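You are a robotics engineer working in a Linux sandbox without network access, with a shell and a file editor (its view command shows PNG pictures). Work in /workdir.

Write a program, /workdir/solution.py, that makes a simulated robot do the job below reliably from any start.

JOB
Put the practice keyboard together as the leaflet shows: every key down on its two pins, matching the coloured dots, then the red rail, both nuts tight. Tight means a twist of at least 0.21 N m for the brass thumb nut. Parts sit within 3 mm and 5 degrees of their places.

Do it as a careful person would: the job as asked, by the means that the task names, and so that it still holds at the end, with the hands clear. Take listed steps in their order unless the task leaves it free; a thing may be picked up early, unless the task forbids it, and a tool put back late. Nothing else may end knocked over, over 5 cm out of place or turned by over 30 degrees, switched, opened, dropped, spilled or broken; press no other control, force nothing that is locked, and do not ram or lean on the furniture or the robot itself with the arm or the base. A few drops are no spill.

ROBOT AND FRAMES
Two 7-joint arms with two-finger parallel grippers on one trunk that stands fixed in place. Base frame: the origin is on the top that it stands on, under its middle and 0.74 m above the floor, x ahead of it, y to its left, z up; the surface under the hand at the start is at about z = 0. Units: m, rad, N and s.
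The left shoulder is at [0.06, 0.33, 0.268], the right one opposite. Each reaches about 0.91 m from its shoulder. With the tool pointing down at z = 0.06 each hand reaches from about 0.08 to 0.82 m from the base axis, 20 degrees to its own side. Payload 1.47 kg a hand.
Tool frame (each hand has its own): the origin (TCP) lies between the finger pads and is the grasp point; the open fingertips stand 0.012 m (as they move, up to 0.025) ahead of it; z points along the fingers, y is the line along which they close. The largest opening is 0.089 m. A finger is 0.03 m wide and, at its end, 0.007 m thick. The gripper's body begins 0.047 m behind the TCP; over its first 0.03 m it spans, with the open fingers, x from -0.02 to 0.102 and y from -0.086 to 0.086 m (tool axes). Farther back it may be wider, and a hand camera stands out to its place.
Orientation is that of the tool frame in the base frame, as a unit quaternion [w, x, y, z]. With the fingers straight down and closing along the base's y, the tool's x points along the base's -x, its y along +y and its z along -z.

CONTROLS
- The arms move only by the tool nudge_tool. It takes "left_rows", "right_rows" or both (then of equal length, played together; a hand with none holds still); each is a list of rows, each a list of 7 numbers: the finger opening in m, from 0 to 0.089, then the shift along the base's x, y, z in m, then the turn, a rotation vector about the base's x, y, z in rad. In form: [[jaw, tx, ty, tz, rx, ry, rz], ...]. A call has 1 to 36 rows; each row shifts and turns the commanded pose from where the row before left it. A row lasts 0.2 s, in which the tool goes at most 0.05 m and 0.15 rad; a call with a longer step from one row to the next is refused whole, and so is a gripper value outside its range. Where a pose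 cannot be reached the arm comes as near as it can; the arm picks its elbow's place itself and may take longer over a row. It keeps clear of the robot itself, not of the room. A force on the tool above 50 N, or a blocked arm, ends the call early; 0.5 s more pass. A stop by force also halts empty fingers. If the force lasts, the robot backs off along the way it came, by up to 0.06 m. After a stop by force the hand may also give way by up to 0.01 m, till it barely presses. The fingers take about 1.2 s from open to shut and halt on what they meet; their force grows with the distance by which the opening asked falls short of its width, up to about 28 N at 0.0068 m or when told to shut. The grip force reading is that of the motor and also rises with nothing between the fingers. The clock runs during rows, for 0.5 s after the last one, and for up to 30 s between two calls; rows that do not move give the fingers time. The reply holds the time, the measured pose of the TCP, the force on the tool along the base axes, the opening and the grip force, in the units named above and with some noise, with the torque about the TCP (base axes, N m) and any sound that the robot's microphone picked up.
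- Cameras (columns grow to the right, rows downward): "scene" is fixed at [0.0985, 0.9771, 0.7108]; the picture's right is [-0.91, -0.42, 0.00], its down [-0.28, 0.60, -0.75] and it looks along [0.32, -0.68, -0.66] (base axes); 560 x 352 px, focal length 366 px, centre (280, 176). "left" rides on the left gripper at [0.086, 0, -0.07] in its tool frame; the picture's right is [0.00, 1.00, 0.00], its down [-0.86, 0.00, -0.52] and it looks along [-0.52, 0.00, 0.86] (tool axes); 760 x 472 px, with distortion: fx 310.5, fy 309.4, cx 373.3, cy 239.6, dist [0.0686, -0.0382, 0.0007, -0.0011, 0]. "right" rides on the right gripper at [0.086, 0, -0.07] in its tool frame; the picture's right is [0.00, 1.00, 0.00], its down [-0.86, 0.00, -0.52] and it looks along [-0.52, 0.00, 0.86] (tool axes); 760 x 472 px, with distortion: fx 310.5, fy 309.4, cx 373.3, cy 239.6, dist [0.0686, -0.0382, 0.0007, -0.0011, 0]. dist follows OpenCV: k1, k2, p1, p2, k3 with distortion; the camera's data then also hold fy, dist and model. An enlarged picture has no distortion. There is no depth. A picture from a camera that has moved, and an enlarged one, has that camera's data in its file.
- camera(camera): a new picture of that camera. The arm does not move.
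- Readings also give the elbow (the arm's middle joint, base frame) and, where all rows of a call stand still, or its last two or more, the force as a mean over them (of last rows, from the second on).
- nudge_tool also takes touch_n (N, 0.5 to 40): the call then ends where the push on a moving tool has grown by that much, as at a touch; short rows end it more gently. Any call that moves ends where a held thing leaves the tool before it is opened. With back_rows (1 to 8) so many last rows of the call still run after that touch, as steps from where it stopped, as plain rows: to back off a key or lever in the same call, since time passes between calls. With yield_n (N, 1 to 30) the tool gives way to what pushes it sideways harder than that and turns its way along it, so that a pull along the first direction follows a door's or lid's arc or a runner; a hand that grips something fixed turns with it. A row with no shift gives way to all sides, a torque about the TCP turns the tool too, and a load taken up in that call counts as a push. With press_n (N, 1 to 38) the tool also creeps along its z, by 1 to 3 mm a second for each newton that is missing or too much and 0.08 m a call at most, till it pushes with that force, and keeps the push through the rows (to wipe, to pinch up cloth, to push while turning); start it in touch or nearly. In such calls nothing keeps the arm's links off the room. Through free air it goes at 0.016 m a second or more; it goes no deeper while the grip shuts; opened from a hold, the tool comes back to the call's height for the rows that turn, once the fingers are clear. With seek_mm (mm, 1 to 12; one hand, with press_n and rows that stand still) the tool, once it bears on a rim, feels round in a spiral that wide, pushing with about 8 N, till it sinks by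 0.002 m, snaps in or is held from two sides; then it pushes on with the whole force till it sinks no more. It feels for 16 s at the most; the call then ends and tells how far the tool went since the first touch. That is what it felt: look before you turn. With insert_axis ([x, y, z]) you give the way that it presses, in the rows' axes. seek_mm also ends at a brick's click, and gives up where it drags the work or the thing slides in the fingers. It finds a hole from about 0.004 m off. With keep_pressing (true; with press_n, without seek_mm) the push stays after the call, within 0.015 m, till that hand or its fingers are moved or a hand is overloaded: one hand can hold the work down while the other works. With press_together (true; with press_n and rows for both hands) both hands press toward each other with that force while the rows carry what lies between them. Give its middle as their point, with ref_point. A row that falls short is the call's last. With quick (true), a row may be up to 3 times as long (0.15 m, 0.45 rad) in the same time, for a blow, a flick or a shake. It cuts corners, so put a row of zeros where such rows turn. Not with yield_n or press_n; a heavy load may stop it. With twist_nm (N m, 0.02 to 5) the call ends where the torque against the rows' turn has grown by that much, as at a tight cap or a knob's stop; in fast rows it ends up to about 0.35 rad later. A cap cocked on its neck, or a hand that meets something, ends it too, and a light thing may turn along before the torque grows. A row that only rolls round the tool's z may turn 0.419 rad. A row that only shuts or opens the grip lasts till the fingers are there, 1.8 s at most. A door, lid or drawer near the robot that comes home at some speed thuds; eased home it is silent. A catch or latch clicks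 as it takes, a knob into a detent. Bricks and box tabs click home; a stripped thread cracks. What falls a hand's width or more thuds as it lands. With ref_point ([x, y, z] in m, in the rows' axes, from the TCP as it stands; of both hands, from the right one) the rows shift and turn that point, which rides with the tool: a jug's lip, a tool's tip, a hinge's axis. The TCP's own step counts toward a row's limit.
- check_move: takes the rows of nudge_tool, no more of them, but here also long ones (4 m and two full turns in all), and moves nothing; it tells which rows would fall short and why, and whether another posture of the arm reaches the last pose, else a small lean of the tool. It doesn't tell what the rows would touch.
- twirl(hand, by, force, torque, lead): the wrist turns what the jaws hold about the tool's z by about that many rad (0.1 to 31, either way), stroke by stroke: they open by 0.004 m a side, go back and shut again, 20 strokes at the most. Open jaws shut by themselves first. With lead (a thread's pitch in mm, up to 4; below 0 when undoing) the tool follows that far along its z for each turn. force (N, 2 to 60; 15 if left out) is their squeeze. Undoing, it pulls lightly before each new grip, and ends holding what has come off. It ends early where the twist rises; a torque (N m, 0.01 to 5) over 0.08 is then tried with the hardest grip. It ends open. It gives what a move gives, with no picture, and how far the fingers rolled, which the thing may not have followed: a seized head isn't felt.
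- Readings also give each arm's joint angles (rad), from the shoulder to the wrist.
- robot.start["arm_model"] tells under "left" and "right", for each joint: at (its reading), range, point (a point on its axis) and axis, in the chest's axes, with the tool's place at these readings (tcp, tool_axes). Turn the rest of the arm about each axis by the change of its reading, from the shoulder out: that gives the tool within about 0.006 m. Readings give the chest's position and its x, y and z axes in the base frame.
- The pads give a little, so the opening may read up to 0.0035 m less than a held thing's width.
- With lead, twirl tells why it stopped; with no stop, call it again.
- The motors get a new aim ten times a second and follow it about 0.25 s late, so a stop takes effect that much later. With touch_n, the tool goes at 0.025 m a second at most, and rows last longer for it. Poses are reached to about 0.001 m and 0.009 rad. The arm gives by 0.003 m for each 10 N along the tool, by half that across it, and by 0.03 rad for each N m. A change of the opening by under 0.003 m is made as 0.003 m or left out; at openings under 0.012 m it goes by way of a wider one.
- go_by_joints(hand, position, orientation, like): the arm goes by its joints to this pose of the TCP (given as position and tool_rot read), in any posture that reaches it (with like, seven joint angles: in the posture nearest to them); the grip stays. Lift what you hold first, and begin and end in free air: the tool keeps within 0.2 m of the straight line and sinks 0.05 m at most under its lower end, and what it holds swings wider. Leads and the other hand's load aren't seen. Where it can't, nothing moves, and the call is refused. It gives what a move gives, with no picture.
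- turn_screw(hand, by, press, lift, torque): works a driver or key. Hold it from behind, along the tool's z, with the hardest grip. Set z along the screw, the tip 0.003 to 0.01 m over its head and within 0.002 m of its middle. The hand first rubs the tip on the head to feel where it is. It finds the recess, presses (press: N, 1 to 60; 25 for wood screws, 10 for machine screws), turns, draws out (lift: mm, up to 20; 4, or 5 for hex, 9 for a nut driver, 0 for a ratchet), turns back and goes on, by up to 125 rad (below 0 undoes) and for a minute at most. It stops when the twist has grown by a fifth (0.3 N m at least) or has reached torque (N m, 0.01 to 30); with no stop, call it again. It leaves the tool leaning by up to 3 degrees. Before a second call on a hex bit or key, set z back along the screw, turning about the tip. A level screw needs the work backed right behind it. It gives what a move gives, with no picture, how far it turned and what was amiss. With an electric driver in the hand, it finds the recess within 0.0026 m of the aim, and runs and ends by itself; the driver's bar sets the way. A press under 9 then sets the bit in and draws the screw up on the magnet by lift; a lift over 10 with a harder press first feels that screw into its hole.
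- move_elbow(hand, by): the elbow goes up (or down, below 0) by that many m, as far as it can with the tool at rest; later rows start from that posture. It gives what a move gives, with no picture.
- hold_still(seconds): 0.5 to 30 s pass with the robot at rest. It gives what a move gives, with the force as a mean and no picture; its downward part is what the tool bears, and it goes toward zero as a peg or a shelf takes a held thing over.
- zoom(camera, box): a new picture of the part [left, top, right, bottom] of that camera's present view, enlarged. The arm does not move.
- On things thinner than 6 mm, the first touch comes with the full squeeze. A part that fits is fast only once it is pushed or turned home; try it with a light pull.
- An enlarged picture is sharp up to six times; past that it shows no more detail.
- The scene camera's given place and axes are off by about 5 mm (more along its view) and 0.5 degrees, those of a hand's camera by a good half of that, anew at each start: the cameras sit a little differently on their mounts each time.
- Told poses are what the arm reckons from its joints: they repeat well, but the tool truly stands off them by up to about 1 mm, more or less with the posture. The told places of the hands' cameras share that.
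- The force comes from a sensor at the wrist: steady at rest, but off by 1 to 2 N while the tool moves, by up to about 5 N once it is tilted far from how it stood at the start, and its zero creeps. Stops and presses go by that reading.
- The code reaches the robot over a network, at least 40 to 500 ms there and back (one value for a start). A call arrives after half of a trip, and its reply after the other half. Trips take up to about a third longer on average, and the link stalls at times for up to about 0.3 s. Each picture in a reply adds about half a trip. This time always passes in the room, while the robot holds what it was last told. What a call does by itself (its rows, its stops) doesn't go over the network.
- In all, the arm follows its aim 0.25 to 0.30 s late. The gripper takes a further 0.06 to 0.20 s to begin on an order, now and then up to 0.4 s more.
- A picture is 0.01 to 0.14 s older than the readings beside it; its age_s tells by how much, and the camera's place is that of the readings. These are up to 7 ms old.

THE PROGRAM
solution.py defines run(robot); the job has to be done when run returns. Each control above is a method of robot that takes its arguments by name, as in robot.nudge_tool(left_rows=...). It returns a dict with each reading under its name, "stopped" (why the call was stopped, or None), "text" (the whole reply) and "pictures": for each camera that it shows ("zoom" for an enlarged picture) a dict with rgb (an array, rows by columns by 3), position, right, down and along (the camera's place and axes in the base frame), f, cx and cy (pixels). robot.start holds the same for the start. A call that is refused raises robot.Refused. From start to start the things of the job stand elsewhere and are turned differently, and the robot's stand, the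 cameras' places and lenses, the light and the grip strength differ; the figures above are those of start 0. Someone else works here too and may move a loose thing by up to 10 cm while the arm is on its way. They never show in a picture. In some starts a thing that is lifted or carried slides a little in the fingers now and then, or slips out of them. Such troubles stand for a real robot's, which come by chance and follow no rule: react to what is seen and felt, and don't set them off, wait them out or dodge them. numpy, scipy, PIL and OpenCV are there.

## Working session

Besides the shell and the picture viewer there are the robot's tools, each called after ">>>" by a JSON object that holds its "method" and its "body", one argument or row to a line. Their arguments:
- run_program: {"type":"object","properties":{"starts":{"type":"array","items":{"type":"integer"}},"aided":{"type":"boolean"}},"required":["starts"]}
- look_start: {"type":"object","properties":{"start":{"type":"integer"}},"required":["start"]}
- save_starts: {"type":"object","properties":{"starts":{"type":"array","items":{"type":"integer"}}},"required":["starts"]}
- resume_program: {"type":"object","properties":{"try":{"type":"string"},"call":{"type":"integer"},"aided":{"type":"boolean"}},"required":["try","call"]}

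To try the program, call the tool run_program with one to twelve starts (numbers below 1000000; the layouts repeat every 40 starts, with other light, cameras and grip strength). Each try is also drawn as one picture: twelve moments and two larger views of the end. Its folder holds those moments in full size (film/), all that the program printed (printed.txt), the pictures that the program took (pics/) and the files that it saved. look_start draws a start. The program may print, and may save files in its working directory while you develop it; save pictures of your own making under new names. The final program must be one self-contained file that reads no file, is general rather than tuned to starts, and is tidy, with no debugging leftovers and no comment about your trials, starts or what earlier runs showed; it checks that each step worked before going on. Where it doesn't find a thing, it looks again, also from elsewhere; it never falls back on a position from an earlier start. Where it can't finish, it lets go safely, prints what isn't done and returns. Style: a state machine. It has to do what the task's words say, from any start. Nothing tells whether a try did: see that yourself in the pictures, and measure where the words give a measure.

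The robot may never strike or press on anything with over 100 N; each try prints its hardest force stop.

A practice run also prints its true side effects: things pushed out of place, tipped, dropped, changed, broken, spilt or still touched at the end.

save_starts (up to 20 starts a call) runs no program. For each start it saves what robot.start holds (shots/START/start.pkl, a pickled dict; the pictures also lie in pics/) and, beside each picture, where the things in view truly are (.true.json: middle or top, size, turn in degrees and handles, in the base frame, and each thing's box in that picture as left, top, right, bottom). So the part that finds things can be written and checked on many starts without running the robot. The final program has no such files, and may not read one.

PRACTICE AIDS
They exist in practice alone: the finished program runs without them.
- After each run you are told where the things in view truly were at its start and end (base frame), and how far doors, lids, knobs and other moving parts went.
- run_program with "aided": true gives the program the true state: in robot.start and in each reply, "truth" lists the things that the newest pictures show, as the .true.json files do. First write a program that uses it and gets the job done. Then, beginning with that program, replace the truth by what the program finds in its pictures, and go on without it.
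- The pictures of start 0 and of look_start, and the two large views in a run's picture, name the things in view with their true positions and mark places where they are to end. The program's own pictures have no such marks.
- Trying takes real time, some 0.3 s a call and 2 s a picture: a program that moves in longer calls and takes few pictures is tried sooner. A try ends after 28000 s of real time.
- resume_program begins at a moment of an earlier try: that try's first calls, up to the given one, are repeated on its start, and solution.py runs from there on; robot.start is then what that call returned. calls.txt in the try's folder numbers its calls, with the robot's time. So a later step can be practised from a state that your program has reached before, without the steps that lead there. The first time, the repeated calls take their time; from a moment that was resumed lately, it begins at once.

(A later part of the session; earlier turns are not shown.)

```bash
cd /workdir; sed -n 1,420p src/f_machine.py
```

```text
class Assembly:
    """The state machine. Each state is the method of its name and returns the next state."""

    def __init__(self, robot):
        self.robot = robot
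        self.arms = [Arm(robot, "left"), Arm(robot, "right")]
        self.steps = leaflet()
        self.frame = None       # the frame's pose
        self.loose = []         # sightings of the parts that are not fitted yet
        self.leads = []         # places where a missing part may lie
        self.unfound = Counter()    # the parts that the last survey did not see
        self.viewed = np.zeros(TABLE_CELLS.shape[:2], bool)
        self.bare = np.zeros(TABLE_CELLS.shape[:2], bool)       # where the table's top has been seen
        self.field = None       # the table's cells among which the parts lay at first
        self.foreign = None     # those where other things stand, or the table has ended
        self.arm, self.step, self.plan = self.arms[0], self.steps[0], None
        self.held = None        # the part's pose in the hand, while one is held
        self.screw = None       # the hand's place on a nut that sits on its stud and is not tight yet
        self.placed = False     # whether the step's part has been let go in its seat and awaits its check
        self.failed = []        # hand poses at which a grasp came to nothing
        self.visits = Counter()

    def run(self):
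        state = State.ORIENT
        while state is not State.FINISH and self.visits[state] < MOST_VISITS * (4 if state is State.CHOOSE else 1):
            self.visits[state] += 1
            try:
                state = getattr(self, state.name.lower())()
            except (Halted, self.robot.Refused):
                state = State.RECOVER
        self.finish()

    # ------------------------------------------------------------ what is where

    def needed(self):
        return Counter(step.kind for step in self.steps if not step.fitted)

    def missing(self):
        return self.needed() - Counter(seen.kind for seen in self.loose)

    def screens(self):
        """What stands in the frame and may hide other things."""
        return [(SHAPES[step.kind], self.frame @ step.seat) for step in self.steps if step.fitted]

    def things(self, but=None):
        """The frame and all parts whose places are known, as (shape, pose)."""
        loose = [(SHAPES[seen.kind], seen.pose) for seen in self.loose if seen is not but]
        return [(SHAPES["frame"], self.frame), *self.screens(), *loose]

    def scenery(self):
        """These things, the table and what else stands there, as rows of a point and a material."""
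        other = self.foreign | self.by_robot(0.065)
        columns = (TABLE_CELLS[other][:, None] + grid(0, 0, np.arange(0, CLUTTER_HEIGHT, 0.01))).reshape(-1, 3)
        pieces = [(TABLE_CELLS[~other], MATERIAL_NAMES.index("table")), (columns, MATERIAL_NAMES.index("any"))]
        pieces += [(apply(where, shape.skin[:, :3]), shape.skin[:, 6]) for shape, where in self.things()]
        return np.vstack([np.c_[points, np.broadcast_to(material, len(points))] for points, material in pieces])

    def obstacles(self, but=None):
        """Points on top of these things."""
        return np.vstack([apply(self.frame, PIN_TIPS), *(shape.roof(where) for shape, where in self.things(but))])

    def in_frame(self, points, margin=0.0):
        return (np.abs(apply(inverse(self.frame), points)[..., :2]) - margin < (0.15, 0.113)).all(-1)

    def by_robot(self, radius):
        """The table's cells round the arms' bases and the trunk."""
        return np.linalg.norm(TABLE_CELLS[..., None, :2] - self.arm.posts, axis=-1).min(-1) < radius

    def clutter(self):
        """The cells under whatever else stands on the table."""
        return self.foreign & self.viewed

    def map_table(self):
        """Notes the parts' field, and where no view has shown the table over a broad patch though no part lies there."""
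        points = self.obstacles()
        self.field = within(TABLE_CELLS[..., :2], (0, points[:, 1].min() - 0.02), (FAR_LIMIT, points[:, 1].max() + 0.02))
        unseen = ~self.bare & (ndimage.distance_transform_edt(~on_cells(points)) * CELL > 0.02)
        unseen = ndimage.binary_closing(unseen, np.ones((5, 5)))
        broad = ndimage.binary_propagation(ndimage.binary_opening(unseen, np.ones((8, 8))), mask=unseen)
        self.foreign = (broad | ndimage.binary_closing(broad, np.ones((13, 13)))) & ~self.by_robot(0.18)

    def take_stock(self, view, kinds, centre=None, radius=0.5):
        """Notes the parts of these kinds that a picture shows on the table, and returns them."""
        bare, shown = view.shows_table(TABLE_CELLS)
        self.viewed |= shown
        self.bare |= bare
        eye, nearer = view.camera[:3, 3], 1 - FELT_Z * MM / view.camera[2, 3]
        found = [seen for kind in kinds for seen in detect(view, kind, centre, radius)
                 if believable(seen) and min(arm.polar(seen.pose)[0] for arm in self.arms) < 0.8
                 and not (self.screens() and self.in_frame(eye + nearer * (seen.pose[:3, 3] - eye)))]
        for seen in found:
            def same(other):
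                near = apart(other.pose, seen.pose) < 0.018
                return other.kind == seen.kind and (near or seen.kind not in ("black", "nut"))
            if all(other.merit < seen.merit for other in self.loose if same(other)):
                self.loose = [other for other in self.loose if not same(other)] + [seen]
        return found

    def find_missing(self, views, cells, kinds):
        """The best account that a part of one of these kinds gives of what some pictures show over some cells."""
        scenery = self.scenery()
        remainders = [Remainder(view, scenery) for view in views]
        cells = cells & ~self.by_robot(0.07) & ~ndimage.binary_dilation(self.foreign, iterations=3)
        points = (TABLE_CELLS[cells][:, None] + grid(0, 0, np.arange(0.008, 0.11, 0.008))).reshape(-1, 3)
        found = [find_anyhow(remainders, kind, points[(points[:, 2] < 0.035) | self.in_frame(points, 0.1 * (kind != "nut"))])
                 for kind in kinds]
        for seen in found:
            seen.count *= (cells & on_cells(seen.middle[None])).any()
        return max(found, key=lambda seen: seen.count * max(seen.colour, 0))

    def lose(self, part):
        self.loose = [seen for seen in self.loose if seen is not part]
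        self.leads.append(part.middle)

    def holds_part(self):
        return self.arm.jaw == 0 and self.arm.opening > 0.005

    def see_held(self, view):
        """Measures the part in the fingers; tells whether it was seen there."""
        kind, pads = self.plan.part.kind, backed(self.plan.grasp.hand, -0.02)
        slides = [pads @ pose((x * MM, 0, z * MM), 0, pitch) @ inverse(pads)
                  for x, z, pitch in grid((-14, -7, 0, 7, 14), (-4, 0), (-0.15, 0, 0.15))]
        seen = search(view, kind, view.hand @ self.held, slides, RAIL_IN_HAND if kind == "rail" else IN_HAND)
        found = seen.share > 0.5 and seen.ends > 0.4
        if found:
            self.held = inverse(view.hand) @ seen.pose
        return found

    def see_frame(self, view, screens=()):
        """Measures the frame again; tells whether it was seen at or near its last place."""
        screens = [*self.screens(), *screens]
        seen = search(view, "dots", self.frame, ROUND_ABOUT, STANDING, screens, 0.7)
        found = seen.share > 0.6 and seen.count > 60
        if found:
            self.frame = refit(view, "frame", seen.pose, STANDING, 1.5 * MM, screens).pose
        return found

    def find_frame(self):
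        """Looks for the frame from higher up, in case it has been moved."""
        side = 0.1 * np.cos(2.0 * sum(self.visits.values()))
        place = np.array([min(self.frame[0, 3], 0.42) - 0.08, self.frame[1, 3] + side, 0.45])
        self.arm.travel(camera_over(place, heading(self.arm.aim), 0.4), self.load())
        for seen in detect(self.arm.look(), "dots", self.frame[:2, 3], 0.3)[:1]:
            if believable(seen):
                self.frame = flat(seen.pose)

    def load(self):
        return () if self.held is None else apply(self.held, SHAPES[self.plan.part.kind].corners)

    # ------------------------------------------------------------ planning

    def ways(self, part, arm):
        """Grasps of a part, each with the seat that it serves, if any, and what speaks against it."""
        kind, seat = part.kind, self.step.seat
        places = () if part.astray else fitting_places(kind)
        for along in places:
            against = abs(along - places[0])
            if kind == "nut":
                for yaw in np.arange(16) * np.pi / 8:
                    yield side_grasp(kind, 0, 0, yaw), seat @ pose(yaw=arm.side * np.pi / 2 - heading(self.frame) - yaw), 0
            elif kind == "rail":
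                for turn in (0, np.pi):
                    yield side_grasp(kind, along), seat @ pose(yaw=turn), against
                    yield side_grasp(kind, -along, 0, np.pi), seat @ pose(yaw=turn), against
            else:
                yield side_grasp(kind, along), seat, against
        if kind == "nut":
            yield from ((grasp, None, 1 + against) for grasp, against in turning_grasps(part.pose))
            return
        for quarter in (0, 1, -1, 2):
            if (part.pose @ pose(roll=quarter * np.pi / 2))[2, 2] < 0.55:
                continue
            for along, yaw, pitch in itertools.product(moving_places(kind), (0, np.pi), (0, 0.25, -0.25, 0.5, -0.5)):
                against = 1 + 3 * abs(along) + abs(pitch) + 0.5 * abs(quarter)
                yield side_grasp(kind, along, quarter, yaw, pitch), None, against

    def plans(self, part, arm):
        """The ways to take a part that are in an arm's reach, with their costs."""
        points = np.vstack([self.obstacles(part), TABLE_CELLS[::2, ::2].reshape(-1, 3) - (0, 0, 0.003)])
        points, clutter = (points[np.linalg.norm(points[:, :2] - part.middle[:2], axis=1) < 0.26]
                           for points in (points, TABLE_CELLS[self.clutter()] + (0, 0, CLUTTER_HEIGHT)))
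        margins = (0.009, 0.006, 0.003) if part.astray else (0.006, 0.002) if part.kind == "nut" else (0.0035, 0.002)
        for grasp, seat, cost in self.ways(part, arm):
            hand = part.pose @ grasp.hand
            reach = onward = np.linalg.norm(apply(hand, WRIST)[:2] - arm.shoulder)
            if seat is not None:
                pick, place = arm.polar(hand), arm.polar(self.frame @ seat @ grasp.hand)
                onward = place[0]
                cost += 0.02 * abs(pick[2] - place[2]) + 0.02 * abs(place[2] - np.pi)
                if arm.too_far(self.frame @ seat @ grasp.hand):
                    continue
            if reach < NEAREST or hand[2, 2] < 0.6 or arm.too_far(hand) or arm.too_far(backed(hand, HOVER)):
                continue
            cost += max(reach, onward) + 2 * max(0.26 - reach, 0) + 2 * (1 - hand[2, 2]) + 100 * arm.intrusion(hand)
            cost += 2 * sum(apart(other, hand) < 0.009 and np.trace(inverse(other) @ hand) > 3.97 for other in self.failed)
            for margin in margins:
                room = gripper_clearance(hand, grasp.width + 2 * margin, points)
                if room > 0.002:
                    break
            cost += 20 * max(0.006 - room, 0) + 1500 * min(max(0.0005 - room, 0), 0.004) + 100 * (margins[0] - margin)
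            cost += 150 * min(max(-gripper_clearance(hand, grasp.width + 2 * margin, clutter), 0), 0.02)
            yield Plan(cost, part, arm, grasp, grasp.width + 2 * margin, seat)

    def best_plan(self, parts, arms):
        """The cheapest plan that an arm can carry out; that arm is given the room for it."""
        plans = [plan for part in parts for arm in arms for plan in self.plans(part, arm)]
        for plan in sorted(plans, key=lambda plan: plan.cost)[:40]:
            self.use(plan.arm)
            from_posts = np.linalg.norm(plan.arm.posts - plan.hand[:2, 3], axis=1).min()
            easy = from_posts > 0.27 and plan.arm.polar(plan.hand)[0] < 0.6 and plan.hand[2, 2] > 0.99
            if easy or plan.arm.can_reach(plan.hand):
                return plan
        return None

    def free_spot(self, hand):
        """A pose on the table for the held part, with room round it and in easy reach of the hand that holds it so."""
        free = self.field & self.bare & ~on_cells(self.obstacles()) & ~self.by_robot(POST_RADIUS)
        room = ndimage.distance_transform_edt(np.pad(free, 1))[1:-1, 1:-1] * CELL
        room = np.minimum(room, ndimage.distance_transform_edt(~self.clutter()) * CELL / 3)
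        fitter = min(self.arms, key=lambda other: other.polar(self.frame @ self.step.seat)[0])
        places, spots = TABLE_CELLS[::2, ::2].reshape(-1, 3), []
        gripper = apply(hand, MM * np.array(grid((-112, -70), (-25, 25), 63) + grid((-15, 15), (-30, 30), -25)))
        outline = np.vstack([SHAPES[self.plan.part.kind].corners, gripper[gripper[:, 2] < 0.09]])
        for yaw in heading(self.frame) + np.arange(12) * np.pi / 6:
            turned = pose(yaw=yaw)
            under = (places[:, None] + apply(turned, outline) - TABLE_CELLS[0, 0]) / CELL
            least = ndimage.map_coordinates(room, [under[..., 0], under[..., 1]], order=0).min(1)
            cost = 30 * np.maximum(0.03 - least, 0) + 0.03 * abs(wrap(yaw - heading(self.frame)))
            cost += 0.3 * np.linalg.norm(places[:, :2] - self.frame[:2, 3], axis=1)
            for user, wrist in ((self.arm, apply(turned @ hand, WRIST)), (fitter, np.zeros(3))):
                reach = np.linalg.norm((places + wrist)[:, :2] - user.shoulder, axis=1)
                from_posts = np.linalg.norm((places + wrist)[:, None, :2] - user.posts, axis=-1).min(1)
                cost += 20 * np.maximum(np.abs(reach - 0.44) - 0.19, 0) + 20 * np.maximum(0.21 - from_posts, 0)
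            spots.append((cost.min(), pose(places[cost.argmin()], yaw)))
        return min(spots, key=lambda spot: spot[0])[1]

    def release_pose(self):
        """The held part's pose in the frame as it is let go."""
        if self.step.kind == "nut":
            return raised(self.plan.seat, 0.004)
        return self.plan.seat if self.step.kind == "rail" else key_release(self.step, self.held)

    # ------------------------------------------------------------ small actions

    def park(self, arm):
        parked = pose((0.25, 0.62 * arm.side, HIGH), 1.3 * arm.side)
        if np.linalg.norm(arm.aim[:3, 3] - parked[:3, 3]) > 0.02:
            arm.rise_to(HIGH - 0.1)
            arm.unwind()
            arm.rise_to(HIGH)
            arm.travel(parked)

    def use(self, arm):
        """Makes room for one arm by parking the other at its own side."""
        for self.arm in self.arms:
            if self.arm is not arm:
                self.park(self.arm)
        self.arm = arm

    def let_go(self):
        self.held = None
        self.arm.grip(self.arm.opening + 0.006)

    def lift(self):
        """Takes the held part straight up, till all of it is clear of the things on the table."""
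        lowest = apply(self.arm.aim, self.load())[:, 2].min()
        self.arm.rise_to(max(CARRY_HEIGHT, self.arm.aim[2, 3] + 0.11 - lowest))

    def panorama(self):
        """Yields pictures of the whole table, each time from slightly different places."""
        aside = 0.03 * np.sin(2.0 * (self.visits[State.ORIENT] + self.visits[State.SURVEY] - 1))
        for arm in self.arms:
            arm.jaw = OPEN
            arm.rise_to(HIGH)
        for arm in sorted(self.arms, key=lambda arm: arm is not self.arm):
            self.use(arm)
            arm.unwind()
            for x, y, yaw in LOOKOUTS:
                arm.follow(arm.route(camera_over((x + abs(aside), (y + aside) * arm.side, 0.46), yaw * arm.side, 0.3)))
                yield arm.look()

    def circle(self, place, back, height):
        """Pictures of a place from four sides."""
        self.use(min(self.arms, key=lambda arm: abs(np.linalg.norm(place[:2] - arm.shoulder) - 0.42)))
        arm, views = self.arm, []
        arm.jaw = OPEN
        arm.unwind()
        turns = 0.7 + 0.25 * np.sin(2.0 * self.visits[State.HUNT]) + np.arange(4) * 1.45
        for turn in turns[::-1] if arm.polar(arm.aim)[2] > np.pi else turns:
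            arm.follow(arm.route(arm.lookout(place, arm.polar(pose(place))[1] + turn * arm.side, back, height)))
            views.append(arm.look())
        return views

    def examine(self, views, place):
        """Settles what lies round a place, from several pictures of it."""
        near = [seen for seen in self.loose if np.linalg.norm((seen.middle - place)[:2]) < 0.2]
        self.loose = [seen for seen in self.loose if seen not in near]
        self.loose += filter(None, (confirm_upright(views, seen) for seen in near))
        cells = np.linalg.norm((TABLE_CELLS - place)[..., :2], axis=-1) < 0.22
        while self.missing():
            seen = self.find_missing(views, cells, self.missing())
            if seen.colour < BORNE_OUT * (1 + (seen.kind == "nut")) or seen.count < 0.07 * len(SHAPES[seen.kind].skin):
                break
            self.loose.append(confirm_upright(views, seen) or seen)

    # ------------------------------------------------------------ states

    def orient(self):
        """Looks for the frame, by its row of coloured dots."""
        for view in self.panorama():
            for seen in filter(believable, detect(view, "dots")):
                self.frame = flat(seen.pose)
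                return State.CALIBRATE
        return State.ORIENT

    def calibrate(self):
        """Finds how each camera sits on its hand, from the frame seen under several turns."""
        for arm in self.arms:
            if arm.calibrated:
                continue
            self.use(arm)
            arm.unwind()
            views, frames = [], []
            for x, y, z, yaw, tilt in STUDY:
                arm.follow(arm.route(pose(self.frame[:3, 3]) @ camera_over((x, y * arm.side, z), yaw * arm.side, tilt)))
                view = arm.look()
                seen = search(view, "frame", flat(self.frame), ROUND_ABOUT, LYING, enough=0.72)
                if seen.share > 0.6:
                    self.frame = refit(view, "frame", seen.pose).pose
                    views.append(view)
                    frames.append(self.frame)
            if len(views) < 4:
                return State.ORIENT
            mount_error, frame, share = find_mount_error(views, frames)
            if share < 0.6:
                return State.ORIENT
            arm.mount_error, arm.calibrated, self.frame = mount_error, True, frame
        return State.SURVEY

    def survey(self):
        """Looks over the whole table for the loose parts."""
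        self.loose, views = [], []
        for view in self.panorama():
            views.append(view)
            self.take_stock(view, self.needed())
        found, self.loose = sorted(self.loose, key=lambda seen: -seen.share * seen.colour), []
        for seen in found:
            if self.missing()[seen.kind]:
                self.loose.append(seen)
        if self.field is None:
            self.map_table()
        self.unfound = self.missing()
        traces = [self.find_missing(views, self.viewed, [kind]) for kind in self.unfound]
        self.leads = [trace.middle for trace in traces if trace.count > 0]
        return State.CHOOSE

    def choose(self):
        """Takes the leaflet's next step, and settles the part and the arm for it. Fallen parts are seen to first."""
        step = next((step for step in self.steps if not step.fitted), None)
        if step is None:
            return State.FINISH
        if step is not self.step:
            self.step, self.visits, self.failed = step, Counter(), []
        self.arm.rise_to(CARRY_HEIGHT)
        self.unfound &= self.missing()
        if self.missing() and self.leads:
            return State.HUNT
        self.leads = []
        if self.missing() - self.unfound:
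            return State.SURVEY
        astray = sorted((seen for seen in self.loose if seen.astray), key=lambda seen: -seen.middle[2])
        for parts in [*([seen] for seen in astray), [seen for seen in self.loose if seen.kind == step.kind]]:
            plan = self.best_plan(parts, self.arms)
            if plan is not None:
                self.plan = plan
                return State.GRASP if plan.part.astray else State.LOCATE
        return State.SURVEY

    def hunt(self):
        """Looks round a place where a missing part may lie, any way up and on top of anything.

        A fallen part that is found off the pictures' middle, or is small, gets a second and closer look.
        """
        place = self.leads.pop()
        views = self.circle(place, 0.13, 0.35)
        self.examine(views, place)
        for seen in self.loose:
            off = np.linalg.norm((seen.middle - place)[:2])
            if seen.astray and off < 0.3 and (off > 0.07 or seen.kind == "nut"):
                closer = self.circle(seen.middle, *((0.11, 0.24) if seen.kind == "nut" else (0.13, 0.33)))
                self.examine(views + closer, seen.middle)
                break
        return State.CHOOSE

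    def locate(self):
        """Looks at the chosen part and its neighbours from close by, and from elsewhere if it is not there."""
        arm, expected = self.arm, self.plan.part
        arm.jaw = OPEN
        arm.unwind()
        self.loose.remove(expected)
        for turn, back, height in ((0, 0.06, 0.26), (0.8, 0.1, 0.45)):
            arm.follow(arm.route(arm.lookout(expected.pose[:3, 3], heading(self.plan.hand) + turn, back, height)))
            view = arm.look()
            found = self.take_stock(view, [expected.kind], expected.pose[:2, 3], 0.28)
            if not self.missing()[expected.kind]:
                break
        near = [seen for seen in found if apart(seen.pose, expected.pose) < 0.02]
        if not near:
            self.leads.append(expected.middle)
            return State.CHOOSE
        part = near[0]
        self.loose = [seen for seen in self.loose if seen.kind != part.kind or apart(seen.pose, part.pose) > 0.018]
        for other in self.loose:
            if apart(other.pose, part.pose) < 0.25 and not other.astray:
                seen = refit(view, other.kind, flat(other.pose), reach=7 * MM)
                if seen.share > 0.6 and seen.count > 40:
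                    other.pose = seen.pose
        self.loose.append(part)
        plan = self.best_plan([part], [arm])
        if plan is None:
```

```bash
cd /workdir; sed -n 420,650p src/f_machine.py
```

```text
        if plan is None:
            return State.CHOOSE
        self.plan = plan
        return State.GRASP

    def grasp(self):
        """Grips the part. One that is missed more than once is looked for afresh."""
        arm, plan = self.arm, self.plan
        arm.unwind()
        self.failed.append(plan.hand)
        holding = self.close_on_part() and arm.opening > 0.008
        as_planned = abs(arm.opening - plan.grasp.width) < 0.004
        if not holding or not (as_planned or plan.part.astray):
            arm.grip(max(arm.opening + 0.004 * (arm.jaw == 0), plan.opening))
            arm.withdraw()
            if plan.part.astray or len(self.failed) > 1:
                self.lose(plan.part)
            return State.CHOOSE
        self.failed.pop()
        self.loose.remove(plan.part)
        self.held = inverse(plan.grasp.hand)
        if plan.seat is not None:
            return State.CARRY
        return State.HANDOVER if plan.grasp.quarter and as_planned else State.SHIFT

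    def close_on_part(self):
        """Goes down to the part, checks its place once more if it is to be fitted, and shuts the fingers."""
        arm, plan = self.arm, self.plan
        hover = backed(plan.hand, HOVER)
        arm.jaw = plan.opening
        arm.travel(raised(hover, max(CARRY_HEIGHT - hover[2, 3], 0.04)))
        if arm.feel(hover) > 0.002:
            return False
        if plan.seat is not None:
            seen = refit(arm.look(), plan.part.kind, flat(plan.part.pose), reach=3 * MM)
            if seen.share < 0.5 or seen.colour < 0.2 or seen.ends < 0.4 or apart(seen.pose, plan.part.pose) > 0.004:
                return False
            plan.part.pose = flat(seen.pose)
        if arm.feel(plan.hand) > (0.004 if plan.part.astray else 0.002):
            return False
        arm.grip(0)
        return True

    def handover(self):
        """Rights a toppled part by a quarter turn: it is held out aslant, and the other hand takes it by its next face."""
        giver, plan, given = self.arm, self.plan, self.plan.grasp
        taker = next(arm for arm in self.arms if arm is not giver)
        way = -np.copysign(1, given.along)
        quarter = given.quarter - np.sign(given.quarter)
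        taken = side_grasp(plan.part.kind, given.along + 0.11 * way, quarter, np.pi * (way > 0))
        between = pose(roll=-(given.quarter + taken.quarter) * np.pi / 4) @ pose((-(given.along + taken.along) / 2, 0, 0))
        where = max((pose(MEETING, yaw) @ between for yaw in (0, np.pi)),
                    key=lambda option: (option @ given.hand)[1, 2] * giver.side)
        self.lift()
        giver.travel(where @ given.hand, self.load())
        taker.jaw = taken.width + 0.035
        taker.travel(backed(where @ taken.hand, 0.09))
        if taker.feel(where @ taken.hand) < 0.004:
            taker.grip(0)
        passed = taker.jaw == 0 and abs(taker.opening - taken.width) < 0.005
        if passed:
            self.arm, self.held, plan.arm, plan.grasp = taker, inverse(taken.hand), taker, taken
        free = giver if passed else taker
        free.grip(free.opening + 0.025)
        free.withdraw(0.09)
        self.use(self.arm)
        return State.HANDOVER if passed and taken.quarter else State.SHIFT

    def shift(self):
        """Sets the part down at a free spot. Unless it is then sure to stand upright, it is looked for afresh."""
        arm, kind, grasp = self.arm, self.plan.part.kind, self.plan.grasp
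        lying = raised(grasp.lying, -apply(grasp.lying, SHAPES[kind].skin[:, :3])[:, 2].min())
        spot = self.free_spot(lying @ grasp.hand)
        self.lift()
        arm.travel(raised(spot @ lying @ grasp.hand, 0.12), self.load())
        sure = lying[2, 2] > 0.99 and abs(arm.opening - grasp.width) < 0.004
        sure = sure and not (kind == "nut" and self.plan.part.astray) and self.see_held(arm.look())
        arm.feel(raised(spot @ lying, -0.001) @ inverse(self.held))
        self.let_go()
        self.loose.append(Sighting(kind, spot))
        if not sure:
            self.lose(self.loose[-1])
        arm.withdraw()
        return State.CHOOSE

    def carry(self):
        """Brings the part over the frame and measures both in one picture."""
        arm, kind, again = self.arm, self.step.kind, self.visits[State.CARRY] - 1
        hand = self.plan.seat @ self.plan.grasp.hand
        place = (-0.04, 0.6 * hand[1, 3] + 0.03 * np.sin(2.0 * again), 0.27)
        self.lift()
        arm.travel(self.frame @ camera_over(place, heading(hand), 0.4), self.load())
        view = arm.look()
        if not self.holds_part() or not self.see_held(view):
            return State.RECOVER
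        if not self.see_frame(view, [(SHAPES[kind], view.hand @ self.held)]):
            self.find_frame()
            return State.CARRY
        return State.LOWER

    def lower(self):
        """Lowers the part on its pins or studs, circling over their tips where the fit is close."""
        arm, kind, again = self.arm, self.step.kind, self.visits[State.LOWER] - 1
        goal = self.release_pose()
        tips = (STUD_TIP_Z if kind in ("rail", "nut") else PIN_TIP_Z) * MM - goal[2, 3]
        snags, radius, lean, ends = [(tips - 0.004, tips + 0.002)], again % 5 * 0.45 * MM, 0, [(0, 0, 0)]
        if kind == "rail":
            snags, radius = [(tips - 0.007, tips + 0.005)], 0.7 * MM + radius / 2
            lean, ends = -0.03 * np.sign(self.plan.grasp.along), grid((-0.105, 0.105), 0, 0)
        elif kind == "nut":
            radius += 0.6 * MM
        else:
            snags, ends = snags + [(0, 0.007)], grid((-0.105, 0), 0, 0)
        top = snags[0][1]
        arm.move(self.frame @ raised(goal, top + 0.004) @ pose(pitch=lean) @ inverse(self.held))
        if not self.see_held(arm.look()):
            return State.RECOVER
        goal = self.release_pose()
        way = [self.frame @ part @ inverse(self.held) for part in descent(goal, top, snags, radius, lean)]
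        arm.follow(way, touch_n=TOUCH + 2 * (radius > 0))
        view = arm.look()
        if not self.holds_part():
            return State.RECOVER
        seen = self.see_held(view)
        self.short = short = (apply(inverse(self.frame) @ view.hand @ self.held, ends) - apply(goal, ends))[:, 2].max()
        if not seen or short > (0.005 if kind == "rail" else 0.003 if kind != "nut" else 0.004):
            arm.move(raised(arm.aim, top + 0.01), 0.01)
            return State.SHIFT if again % 5 == 4 else State.CARRY
        if kind == "nut":
            self.screw = pose((arm.aim @ self.held)[:3, 3] + (0, 0, self.plan.grasp.hand[2, 3]))
            return State.TIGHTEN
        return State.RELEASE

    def tighten(self):
        """Screws the nut down stroke by stroke, till two strokes in a row end at the twist asked for."""
        arm, lowest = self.arm, self.step.seat[2, 3] + self.plan.grasp.hand[2, 3]
        bearing = arm.polar(self.screw)[1] + 0.15 * arm.side
        yaws = np.linspace(*sorted((bearing, 1.75 * arm.side), reverse=True), 20)
        if self.held is None:
            arm.jaw = self.plan.opening
            arm.travel(raised(self.screw @ pose(yaw=yaws[0]), 0.04))
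            arm.feel(self.screw @ pose(yaw=yaws[0]))
        stops = 0
        for _ in range(MOST_STROKES):
            self.let_go()
            arm.move(self.screw @ pose(yaw=yaws[0]))
            arm.grip(0)
            if abs(arm.opening - self.plan.grasp.width) > 0.004:
                self.leads.append(self.screw[:3, 3])
                self.screw = None
                return State.RECOVER
            sunk = np.minimum(PITCH * (yaws[0] - yaws) / (2 * np.pi), max(self.screw[2, 3] - lowest, 0))
            arm.follow([self.screw @ pose((0, 0, -z), yaw) for yaw, z in zip(yaws[1:], sunk[1:])], twist_nm=TIGHT)
            self.screw = raised(self.screw, -np.interp(-heading(arm.hand), -yaws, sunk))
            stops = stops + 1 if "torque" in (arm.reply["stopped"] or "") else 0
            if stops == 2:
                return State.RELEASE
        self.let_go()
        return State.FINISH

    def release(self):
        self.placed = True
        self.let_go()
        self.arm.withdraw()
        return State.INSPECT

    def inspect(self):
        """Looks whether the part lies in its seat. If three views do not show it there, it is fitted anew."""
        arm, step, again = self.arm, self.step, (self.visits[State.INSPECT] - 1) % 3
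        y = step.seat[1, 3]
        aside = 0.4 * y if step.kind in ("rail", "nut") else y - np.copysign(0.11, y)
        yaw = heading(self.plan.seat @ self.plan.grasp.hand) + (0, 0.4, -0.4)[again]
        arm.rise_to(0.14)
        arm.travel(self.frame @ camera_over((-0.045, aside, 0.27 + 0.02 * again), yaw, 0.4))
        view = arm.look()
        if not self.see_frame(view, [(SHAPES[step.kind], self.frame @ step.seat)]):
            self.find_frame()
            return State.INSPECT
        seat = self.frame @ step.seat
        seen = refit(view, step.kind, seat, SEATED, screens=self.screens())
        points = SHAPES[step.kind].corners
        self.off = off = np.abs(apply(inverse(seat) @ seen.pose, points) - points).max(0)
        step.fitted = seen.share > 0.6 and seen.colour > 0.2 and (off < (0.003, 0.003, 0.0045)).all()
        if again < 2 and not step.fitted:
            return State.INSPECT
        self.placed = False
        if step.fitted:
            self.screw = None
            return State.CHOOSE
        self.leads.append(seat[:3, 3])
        return State.CHOOSE if self.screw is None else State.TIGHTEN

    def recover(self):
        """After a move that was stopped or a part that is not where it was: backs off and takes stock."""
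        arm = self.arm
        arm.grip(arm.jaw)
        if self.held is not None and not self.holds_part():
            self.leads.append(apply(arm.hand @ self.held, SHAPES[self.plan.part.kind].middle))
            self.held = None
        if self.held is None:
            arm.grip(min(max(arm.opening + 0.004, 0.015), OPEN))
        arm.follow(line(arm.aim, raised(arm.aim, max(CARRY_HEIGHT - arm.aim[2, 3], 0.03)), 0.02))
        self.use(arm)
        arm.unwind(self.load())
        if self.held is not None:
            return State.SHIFT if self.plan.seat is None or self.visits[State.RECOVER] % 2 == 0 else State.CARRY
        if self.placed:
            return State.INSPECT
        if self.screw is not None:
            return State.TIGHTEN
        if not all(arm.calibrated for arm in self.arms):
            return State.ORIENT
        return State.SURVEY if self.field is None else State.CHOOSE

    def finish(self):
        """Puts down what is still held, takes the hands away and tells what is not done."""
        try:
            if self.held is not None and self.holds_part():
                self.shift()
            for arm in self.arms:
                self.park(arm)
        except (Halted, self.robot.Refused):
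            print("A hand could not be moved clear.")
        for step in self.steps:
            if not step.fitted:
                print(f"Not done: {step.name}")


def run(robot):
    Assembly(robot).run()
```

```bash
cd /workdir; cat src/a_base.py src/d_arm.py; cat x_log.py
```

```text
"""Assembles the practice keyboard: white keys, black keys, stop rail, thumb nuts.

Parts are located by fitting their outlines to the hand cameras' pictures. Each
one is measured again in the fingers, in the same picture as the frame, before
it is lowered on its pins. `Assembly` at the end of the file is the state machine.
"""
import itertools
from collections import Counter
from dataclasses import dataclass
from enum import Enum, auto
from functools import lru_cache

import cv2
import numpy as np
from scipy import ndimage
from scipy.optimize import least_squares
from scipy.spatial.transform import Rotation

MM = 1e-3


# ---------------------------------------------------------------- poses

def pose(position=(0, 0, 0), yaw=0.0, pitch=0.0, roll=0.0):
    """A 4x4 transform from a position and turns about z, then y, then x."""
    out = np.eye(4)
    out[:3, :3] = Rotation.from_euler("ZYX", [yaw, pitch, roll]).as_matrix()
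    out[:3, 3] = position
    return out


def twists(sixes):
    """4x4 transforms from rows of a shift and a rotation vector."""
    out = np.tile(np.eye(4), (len(sixes), 1, 1))
    out[:, :3, :3] = Rotation.from_rotvec(sixes[:, 3:6]).as_matrix()
    out[:, :3, 3] = sixes[:, :3]
    return out


def twist(six):
    return twists(np.array([six], float))[0]


def inverse(transform):
    out = np.eye(4)
    out[:3, :3] = transform[:3, :3].T
    out[:3, 3] = -transform[:3, :3].T @ transform[:3, 3]
    return out


def apply(transform, points):
    return np.asarray(points, float) @ transform[:3, :3].T + transform[:3, 3]


def heading(transform):
    """The direction of a pose's x axis, seen from above."""
    return float(np.arctan2(transform[1, 0], transform[0, 0]))


def raised(transform, height):
    return pose((0, 0, height)) @ transform


def flat(transform):
    return pose((*transform[:2, 3], 0), heading(transform))


def apart(a, b):
    """The distance of two poses, seen from above."""
    return np.linalg.norm(a[:2, 3] - b[:2, 3])


def wrap(angle):
    return (angle + np.pi) % (2 * np.pi) - np.pi


def unit(vectors):
    return vectors / np.maximum(np.linalg.norm(vectors, axis=-1, keepdims=True), 1e-12)


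# A "hand" pose is the tool's pose with x and z reversed: z points up the fingers,
# x from the camera's side to the far side, and the fingers close along y.
TOOL_TO_HAND = np.diag([-1.0, 1.0, -1.0, 1.0])


def fingertip(opening):
    """How far the fingertips stand below the TCP at this opening."""
    return float(np.interp(opening, [0, 0.02, 0.036, 0.06, 0.089], [0.025, 0.025, 0.0245, 0.021, 0.012]))



# ---------------------------------------------------------------- moving

OPEN = 0.089
TOUCH = 4.0             # N
ROW_SHIFT, ROW_TURN, MOST_ROWS = 0.048, 0.145, 36
LEAST_WRIST = -0.6      # the wrist's turn from the arm's bearing lies within one circle from here
ARM_LENGTH, WRIST_HEIGHT, WRIST_OFFSET = 0.632, 0.247, 0.076    # shoulder to wrist; wrist above and beside the TCP
CAMERA_PLACE = np.array([-0.086, 0, 0.07])
HAND_OUTLINE = MM * np.vstack([grid((-105, 40), (-50, 50), 50), grid(0, (-86, 86), 50), grid(0, 0, -25),
                               ring(50, 130), ring(65, 230)])
USUAL_JOINTS = [0.6, -0.6, -0.2, 2.3, -0.1, 1.4]    # all but the last
HIGH = 0.37             # above everything on the table
POST_RADIUS = 0.095     # kept round the arms' bases and the trunk
FAR_LIMIT = 0.52        # beyond this x, the hand goes no farther out than a move's ends lie


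def camera_over(place, yaw, tilt):
    """The hand pose that puts the camera at a place; a tilt of 0.54 looks straight down."""
    return pose(place, yaw, tilt) @ pose(-CAMERA_PLACE)


def backed(hand, distance):
    return hand @ pose((0, 0, distance))


def step_between(a, b):
    return np.r_[b[:3, 3] - a[:3, 3], Rotation.from_matrix(b[:3, :3] @ a[:3, :3].T).as_rotvec()]


def stepped(start, step):
    out = twist(step)
    out[:3, :3], out[:3, 3] = out[:3, :3] @ start[:3, :3], start[:3, 3] + step[:3]
    return out


def line(start, end, pace=ROW_SHIFT):
    """Poses straight from one to another, a row and `pace` apart at most."""
    step = step_between(start, end)
    count = int(max(np.linalg.norm(step[:3]) / pace, np.linalg.norm(step[3:]) / (ROW_TURN + 0.004))) + 1
    return [stepped(start, step * k / count) for k in range(1, count + 1)]


class Halted(Exception):
    """A move through free air did not get to its end."""


class Arm:
    """One arm with its gripper and camera. `aim` is the hand pose last commanded."""

    def __init__(self, robot, name):
        self.robot, self.name, self.reply = robot, name, robot.start
        self.side = 1 if name == "left" else -1
        shoulders = {hand: np.add(model["point"][0], robot.start["chest position"])[:2]
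                     for hand, model in robot.start["arm_model"].items() if hand in ("left", "right")}
        self.shoulder, self.shoulder_height = shoulders[name], robot.start["chest position"][2]
        self.posts = np.array([*shoulders.values(), robot.start["chest position"][:2]])
        self.aim, self.jaw = self.hand, OPEN
        self.mount_error, self.calibrated = np.zeros(6), False

    def reading(self, name):
        return np.array(self.reply[f"{self.name}_{name}"], float)

    @property
    def hand(self):
        tool = np.eye(4)
        tool[:3, :3] = Rotation.from_quat(np.roll(self.reading("tool_rot"), -1)).as_matrix()
        tool[:3, 3] = self.reading("position")
        return tool @ TOOL_TO_HAND

    @property
    def opening(self):
        return float(self.reading("gripper_width"))

    def look(self):
        picture = self.robot.camera(camera=self.name)["pictures"][self.name]
        return View(picture, self.hand, self.opening, self.mount_error)

    def rows(self, poses):
        return [[self.jaw, *map(float, step_between(a, b))] for a, b in zip([self.aim, *poses], poses)]

    def follow(self, poses, **options):
        """Goes through hand poses, a row each; tells whether the hand got to the last."""
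        rows = self.rows([each for a, b in zip([self.aim, *poses], [*poses, poses[-1]]) for each in line(a, b, 0.0495)])
        for first in range(0, len(rows), MOST_ROWS):
            self.reply = self.robot.nudge_tool(**{f"{self.name}_rows": rows[first:first + MOST_ROWS]}, **options)
            if self.reply["stopped"]:
                break
        miss = step_between(poses[-1], self.hand)
        arrived = not self.reply["stopped"] and np.linalg.norm(miss[:3]) < 0.003 and np.linalg.norm(miss[3:]) < 0.03
        self.aim = stepped(poses[-1], 0.25 * miss) if arrived else self.hand
        return arrived

    def grip(self, opening):
        self.jaw = float(opening)
        self.follow([self.aim])

    def move(self, target, pace=ROW_SHIFT):
        if not self.follow(line(self.aim, target, pace)):
            raise Halted

    def feel(self, target):
        """Goes slowly toward a pose till something is touched; returns by how much it fell short."""
        way = line(self.aim, target, 0.0025)
        self.follow(way[:-6][1::2] + way[-6:], touch_n=TOUCH)
        return np.linalg.norm(self.hand[:3, 3] - target[:3, 3])

    def withdraw(self, distance=0.04):
        self.move(self.drawn_in(backed(self.aim, distance)), 0.015)

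    def rise_to(self, height, pace=ROW_SHIFT):
        if self.aim[2, 3] < height - 0.003:
            self.move(self.drawn_in(raised(self.aim, height - self.aim[2, 3])), pace)

    def unwind(self, load=()):
        """Takes the arm back to its usual posture, if its shoulder has wound up over many moves."""
        joints = self.reading("joint angles")
        if abs(joints[0] - USUAL_JOINTS[0]) < 1.3 and abs(joints[2]) < 1.15:
            return
        wrist = np.clip(self.polar(self.aim)[2], 0.5, 5)
        usual = self.from_polar((0.29, -0.3 * self.side, wrist, HIGH, 0, 0))
        self.follow(line(self.aim, self.drawn_in(raised(self.aim, max(HIGH - 0.1 - self.aim[2, 3], 0)))))
        self.follow(self.route(usual, load))
        turn = np.roll(Rotation.from_matrix((usual @ TOOL_TO_HAND)[:3, :3]).as_quat(), 1)
        self.reply = self.robot.go_by_joints(hand=self.name, position=usual[:3, 3].tolist(), orientation=turn.tolist(),
                                             like=[*USUAL_JOINTS, float(wrist - np.pi)])
        self.aim = self.hand

    def polar(self, hand):
        """A hand pose as reach and bearing from the shoulder, wrist turn, height, pitch and roll."""
        away = hand[:2, 3] - self.shoulder
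        bearing = np.arctan2(away[1], away[0])
        yaw, pitch, roll = Rotation.from_matrix(hand[:3, :3]).as_euler("ZYX")
        wrist = (self.side * (yaw - bearing) - LEAST_WRIST) % (2 * np.pi) + LEAST_WRIST
        return np.array([np.linalg.norm(away), bearing, wrist, hand[2, 3], pitch, roll])

    def from_polar(self, polar):
        reach, bearing, wrist, height, pitch, roll = polar
        place = self.shoulder + reach * np.array([np.cos(bearing), np.sin(bearing)])
        return pose((*place, height), bearing + self.side * wrist, pitch, roll)

    def too_far(self, hand):
        x, y, z = apply(inverse(hand), (*self.shoulder, self.shoulder_height))
        return np.hypot(np.hypot(x, y) - WRIST_OFFSET, z - WRIST_HEIGHT) > ARM_LENGTH

    def drawn_in(self, hand):
        """A hand pose, brought as much nearer to the shoulder as the arm's length demands."""
        inward = pose((*0.004 * unit(self.shoulder - hand[:2, 3]), 0))
        for _ in range(100):
            if not self.too_far(hand):
                break
            hand = inward @ hand
        return hand

    def intrusion(self, hand, body=HAND_OUTLINE, far=1.0):
        """How deep the hand comes into the room kept round the posts, or beyond `far` along x."""
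        points = apply(hand, body)
        into_post = POST_RADIUS - np.linalg.norm(points[:, None, :2] - self.posts, axis=-1).min(-1)
        beyond = (points[:, 0] - far) * (points[:, 2] < 0.3)
        return max((into_post * (points[:, 2] < 0.42)).max(), beyond.max(), 0)

    def lookout(self, place, yaw, back, height):
        """A hand pose from which the camera looks at a place on the table, as near to the wish as the room allows."""
        def candidate(turn, farther):
            tilt = 0.54 - np.arctan2(back + farther, height)
            hand = pose((*place[:2], 0), yaw + turn) @ camera_over((-back - farther, 0, height), 0, tilt)
            reach, _, wrist = self.polar(hand)[:3]
            awkward = self.intrusion(hand, far=FAR_LIMIT + 0.02) + max(0.24 - reach, 0)
            awkward += apart(hand, self.drawn_in(hand)) + 0.02 * (wrist < 0.1 or wrist > 5.4)
            return 0.06 * abs(turn) + abs(farther) + 10 * awkward, hand

        options = itertools.product(np.arange(-6, 6) * np.pi / 6, (0, 0.06, 0.12, 0.18))
        return min((candidate(*option) for option in options), key=lambda entry: entry[0])[1]

    def sweep(self, corners):
        """Hand poses, a row apart, through corners given in polar form."""
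        poses = []
        for a, b in zip(corners, corners[1:]):
            reach, bearing, wrist, height, pitch, roll = b - a
            way = np.linalg.norm([reach, bearing * max(a[0], b[0]), height])
            turn = np.linalg.norm([bearing + self.side * wrist, abs(pitch) + abs(roll)])
            count = int(max(way / ROW_SHIFT, turn / ROW_TURN, abs(wrist) / (1.5 * ROW_TURN))) + 1
            poses += [self.from_polar(a + (b - a) * k / count) for k in range(1, count + 1)]
        return poses

    def route(self, target, load=()):
        """A way to a pose that keeps the hand and its load off the robot and the far side of the table."""
        target = self.drawn_in(target)
        start, end = self.polar(self.aim), self.polar(target)
        by_joint = self.reading("joint angles")[6] + np.pi - 0.2
        start[2] = by_joint + wrap(start[2] - by_joint)
        routes = [self.sweep([start, end])]
        for x, y in itertools.product((0.26, 0.32, 0.38), np.linspace(self.aim[1, 3], target[1, 3], 4)):
            turning = []
            for hand, corner in ((self.aim, start), (target, end)):
                there = self.polar(pose((x, y, max(start[3], end[3])), heading(hand)))
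                there[2] = np.clip(corner[2] + wrap(there[2] - corner[2]), LEAST_WRIST, LEAST_WRIST + 2 * np.pi)
                turning.append(there)
            if 0.22 < turning[0][0] < 0.66:
                routes.append(self.sweep([start, *turning, end]))
        body = np.vstack([HAND_OUTLINE, np.reshape(load, (-1, 3))])
        far = max(FAR_LIMIT, apply(self.aim, body)[:, 0].max(), apply(target, body)[:, 0].max())
        return min(routes, key=lambda way: len(way) + 1e5 * sum(self.intrusion(hand, body, far) ** 2 for hand in way))

    def travel(self, target, load=()):
        if not self.follow(self.route(target, load)):
            raise Halted

    def can_reach(self, target):
        """Whether the arm gets down to a pose and up again."""
        way = self.route(raised(backed(target, 0.05), 0.08))
        way = way[(len(way) - 1) % 3::3] + [backed(target, 0.05), target, raised(target, 0.13)]
        reply = self.robot.check_move(**{f"{self.name}_rows": self.rows(way[-MOST_ROWS:])})
        return "every row is in reach" in reply

import time
np.set_printoptions(suppress=True,linewidth=200,precision=2)
def f6(T): v=step_between(np.eye(4),T); return "["+" ".join(f"{x*1e3:.1f}" for x in v[:3])+" | "+" ".join(f"{x*1e3:.0f}" for x in v[3:])+"]"
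def rpy(T): return np.degrees(Rotation.from_matrix(T[:3,:3]).as_euler('ZYX')).round(0)
def extra(r): return [l for l in r['text'].split('\n') if not l.startswith(('left_','right_','chest','t:','truth','stops so far','stopped in','left joints','right joints'))]
LOG=open('log.txt','w')
def log(*a): print(*a,file=LOG,flush=True)
class Counting:
    def __init__(s,r): s.r=r; s.n=0; s.p=0; s.start=r.start; s.Refused=r.Refused; s.t=0; s.truth=None; s.grip=0
    def __getattr__(s,name):
        f=getattr(s.r,name)
        def g(**k):
            s.n+=1
            try: out=f(**k)
            except s.Refused as e: log('      ! REFUSED',name,e); raise
            s.t=out.get('t',s.t); s.grip=max(s.grip,out.get('left_gripper_force',0),out.get('right_gripper_force',0))
            if name=='camera':
                s.p+=1; s.truth=out.get('truth')
                for t in s.truth or []:
                    key=(t['name'],tuple(np.round(np.array(t['centre'])*100)),round(t['tilt']/10))
                    if t['tilt']>=3 and key not in SEEN and CUR[1].held is None and 'leaflet' not in t['name']: SEEN.add(key); log('      ? tilted',s.p+2,t['name'],t['centre'],t['yaw'],t['tilt'])
            if name=='check_move' and 'every row is in reach' not in out: log('      ~ check',out['text'][:170].replace('\n',' '))
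            if name=='go_by_joints': log('      ~ joints',np.round(out[k['hand']+'_joint angles'],1))
            if name not in('camera','zoom','check_move') and (extra(out) or out['stopped']): log('      !',s.n,name,(out['stopped'] or '').split('; the comm')[0][:110],[e[:200] for e in extra(out)],np.round(out[CUR[1].arm.name+'_position'],3))
            return out
        return g
def _wrap():
    global refit,detect,search,find_mount_error,find_anyhow
    r0,d0,s0,m0,a0=refit,detect,search,find_mount_error,find_anyhow; quiet=[0]
    def say(w,kind,guess,s): log(f'    p{CUR[0].p+2} {w} {kind} {f6(inverse(guess)@s.pose)} sh {s.share:.2f} e {s.ends:.2f} n {s.count} col {s.colour:.2f}')
    def refit(view,kind,guess,*a,**k):
        s=r0(view,kind,guess,*a,**k)
        if not quiet[0] and not (SEQ and SEQ[-1] in('locate','hunt','calibrate')): say('fit',kind,guess,s)
        return s
    def search(view,kind,guess,*a,**k):
        quiet[0]+=1; s=s0(view,kind,guess,*a,**k); quiet[0]-=1; (SEQ[-1]=='calibrate' and s.share>.72) or say('search',kind,guess,s); return s
    def find_anyhow(views,kind,points):
        s=a0(views,kind,points); log(f'    p{CUR[0].p+2} anyhow {kind}',(s.middle*1e3).round(0),rpy(s.pose) if kind!='nut' else f'az {np.degrees(np.arctan2(s.pose[1,2],s.pose[0,2])):.0f} tilt {np.degrees(np.arccos(np.clip(s.pose[2,2],-1,1))):.0f}',f'{s.colour:.2f} {s.count:.0f}'); return s
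    def find_mount_error(*a):
        out=m0(*a); log('    mount',out[0]*1e3,f6(out[1]),out[2],len(a[0])); return out
    def detect(view,kind,centre=None,radius=.5,*a,**k):
        quiet[0]+=1; out=d0(view,kind,centre,radius,*a,**k); quiet[0]-=1
        if centre is not None: log(f'    p{CUR[0].p+2} detect {kind}',' ; '.join(f'{f6(s.pose)} {s.share:.2f} {s.count} {s.colour:.2f}' for s in out[:6] if s.share>.4))
        return out
    for st in State:
        def mk(f,name):
            def g(self):
                a=self.arm; SEQ.append(name)
                log(f'{name} call {self.robot.n} t {self.robot.t}',self.step.name,a.name,'elbow z',a.reading('elbow')[2],a.reading('joint angles').round(1))
                if name=='hunt':
                    import pickle; pickle.dump(dict(p=self.robot.p+3,loose=[(s.kind,s.pose,s.astray) for s in self.loose],frame=self.frame,lead=self.leads[-1],fit=[s.fitted for s in self.steps],foreign=self.foreign,mount={b.name:b.mount_error for b in self.arms}),open(f'hunt{self.robot.n}.pkl','wb'))
                n0=self.robot.n
                out=f(self); a=self.arm
                if name=='hunt':
                    H=pickle.load(open(f'hunt{n0}.pkl','rb')); H.update(q=self.robot.p+3,truth=self.robot.truth,found=[(s.kind,s.pose,s.astray) for s in self.loose]); pickle.dump(H,open(f'hunt{n0}.pkl','wb'))
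                    for t in self.robot.truth or []:
                        if 'nut' in t['name'] and self.step.kind=='nut': log('      ? truth nut',t['centre'],t['yaw'],t['tilt'])
                if name=='survey': log('    '+' ; '.join(f'{s.kind} {s.pose[0,3]:.3f} {s.pose[1,3]:.3f} {np.degrees(heading(s.pose)):.0f} {s.share:.2f} {s.colour:.2f}' for s in self.loose))
                if name in('survey','hunt'): log('    missing',dict(self.missing()),'astray',[s.kind for s in self.loose if s.astray])
                if name in('choose','locate') and out in(State.LOCATE,State.GRASP): p=self.plan; g=p.grasp; log(f'    plan {p.part.kind} {p.arm.name} cost {p.cost:.2f} open {p.opening:.4f} w {g.width:.4f} along {g.along:.3f} q {g.quarter} left {np.degrees(np.arccos(min(g.lying[2,2],1))):.0f}',p.hand[:3,3].round(3)*1e3,rpy(p.hand),'SHIFT' if p.seat is None else '')
                if name in('lower','grasp','carry','tighten','handover','shift'): log('    F',a.reading('force'),a.reading('ft_torque'),'w',a.opening,'held',f6(self.plan.grasp.hand@self.held) if self.held is not None else '',f'short {getattr(self,"short",0)*1e3:.1f}' if name=='lower' else '',out.name)
                if name=='inspect': log('    off',getattr(self,'off',0)*1e3,out.name)
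                return out
            return g
        setattr(Assembly,st.name.lower(),mk(getattr(Assembly,st.name.lower()),st.name.lower()))
CUR=[];SEQ=[];SEEN=set()
_wrap()
def run(robot):
    r=Counting(robot); CUR.append(r); A=Assembly(r); CUR.append(A); t=time.time(); A.run()
    print('fitted',sum(s.fitted for s in A.steps),{k[:4]:v for k,v in Counter(SEQ).items()},'grip',r.grip,f'real {time.time()-t:.0f} cpu {time.process_time():.0f}')
```

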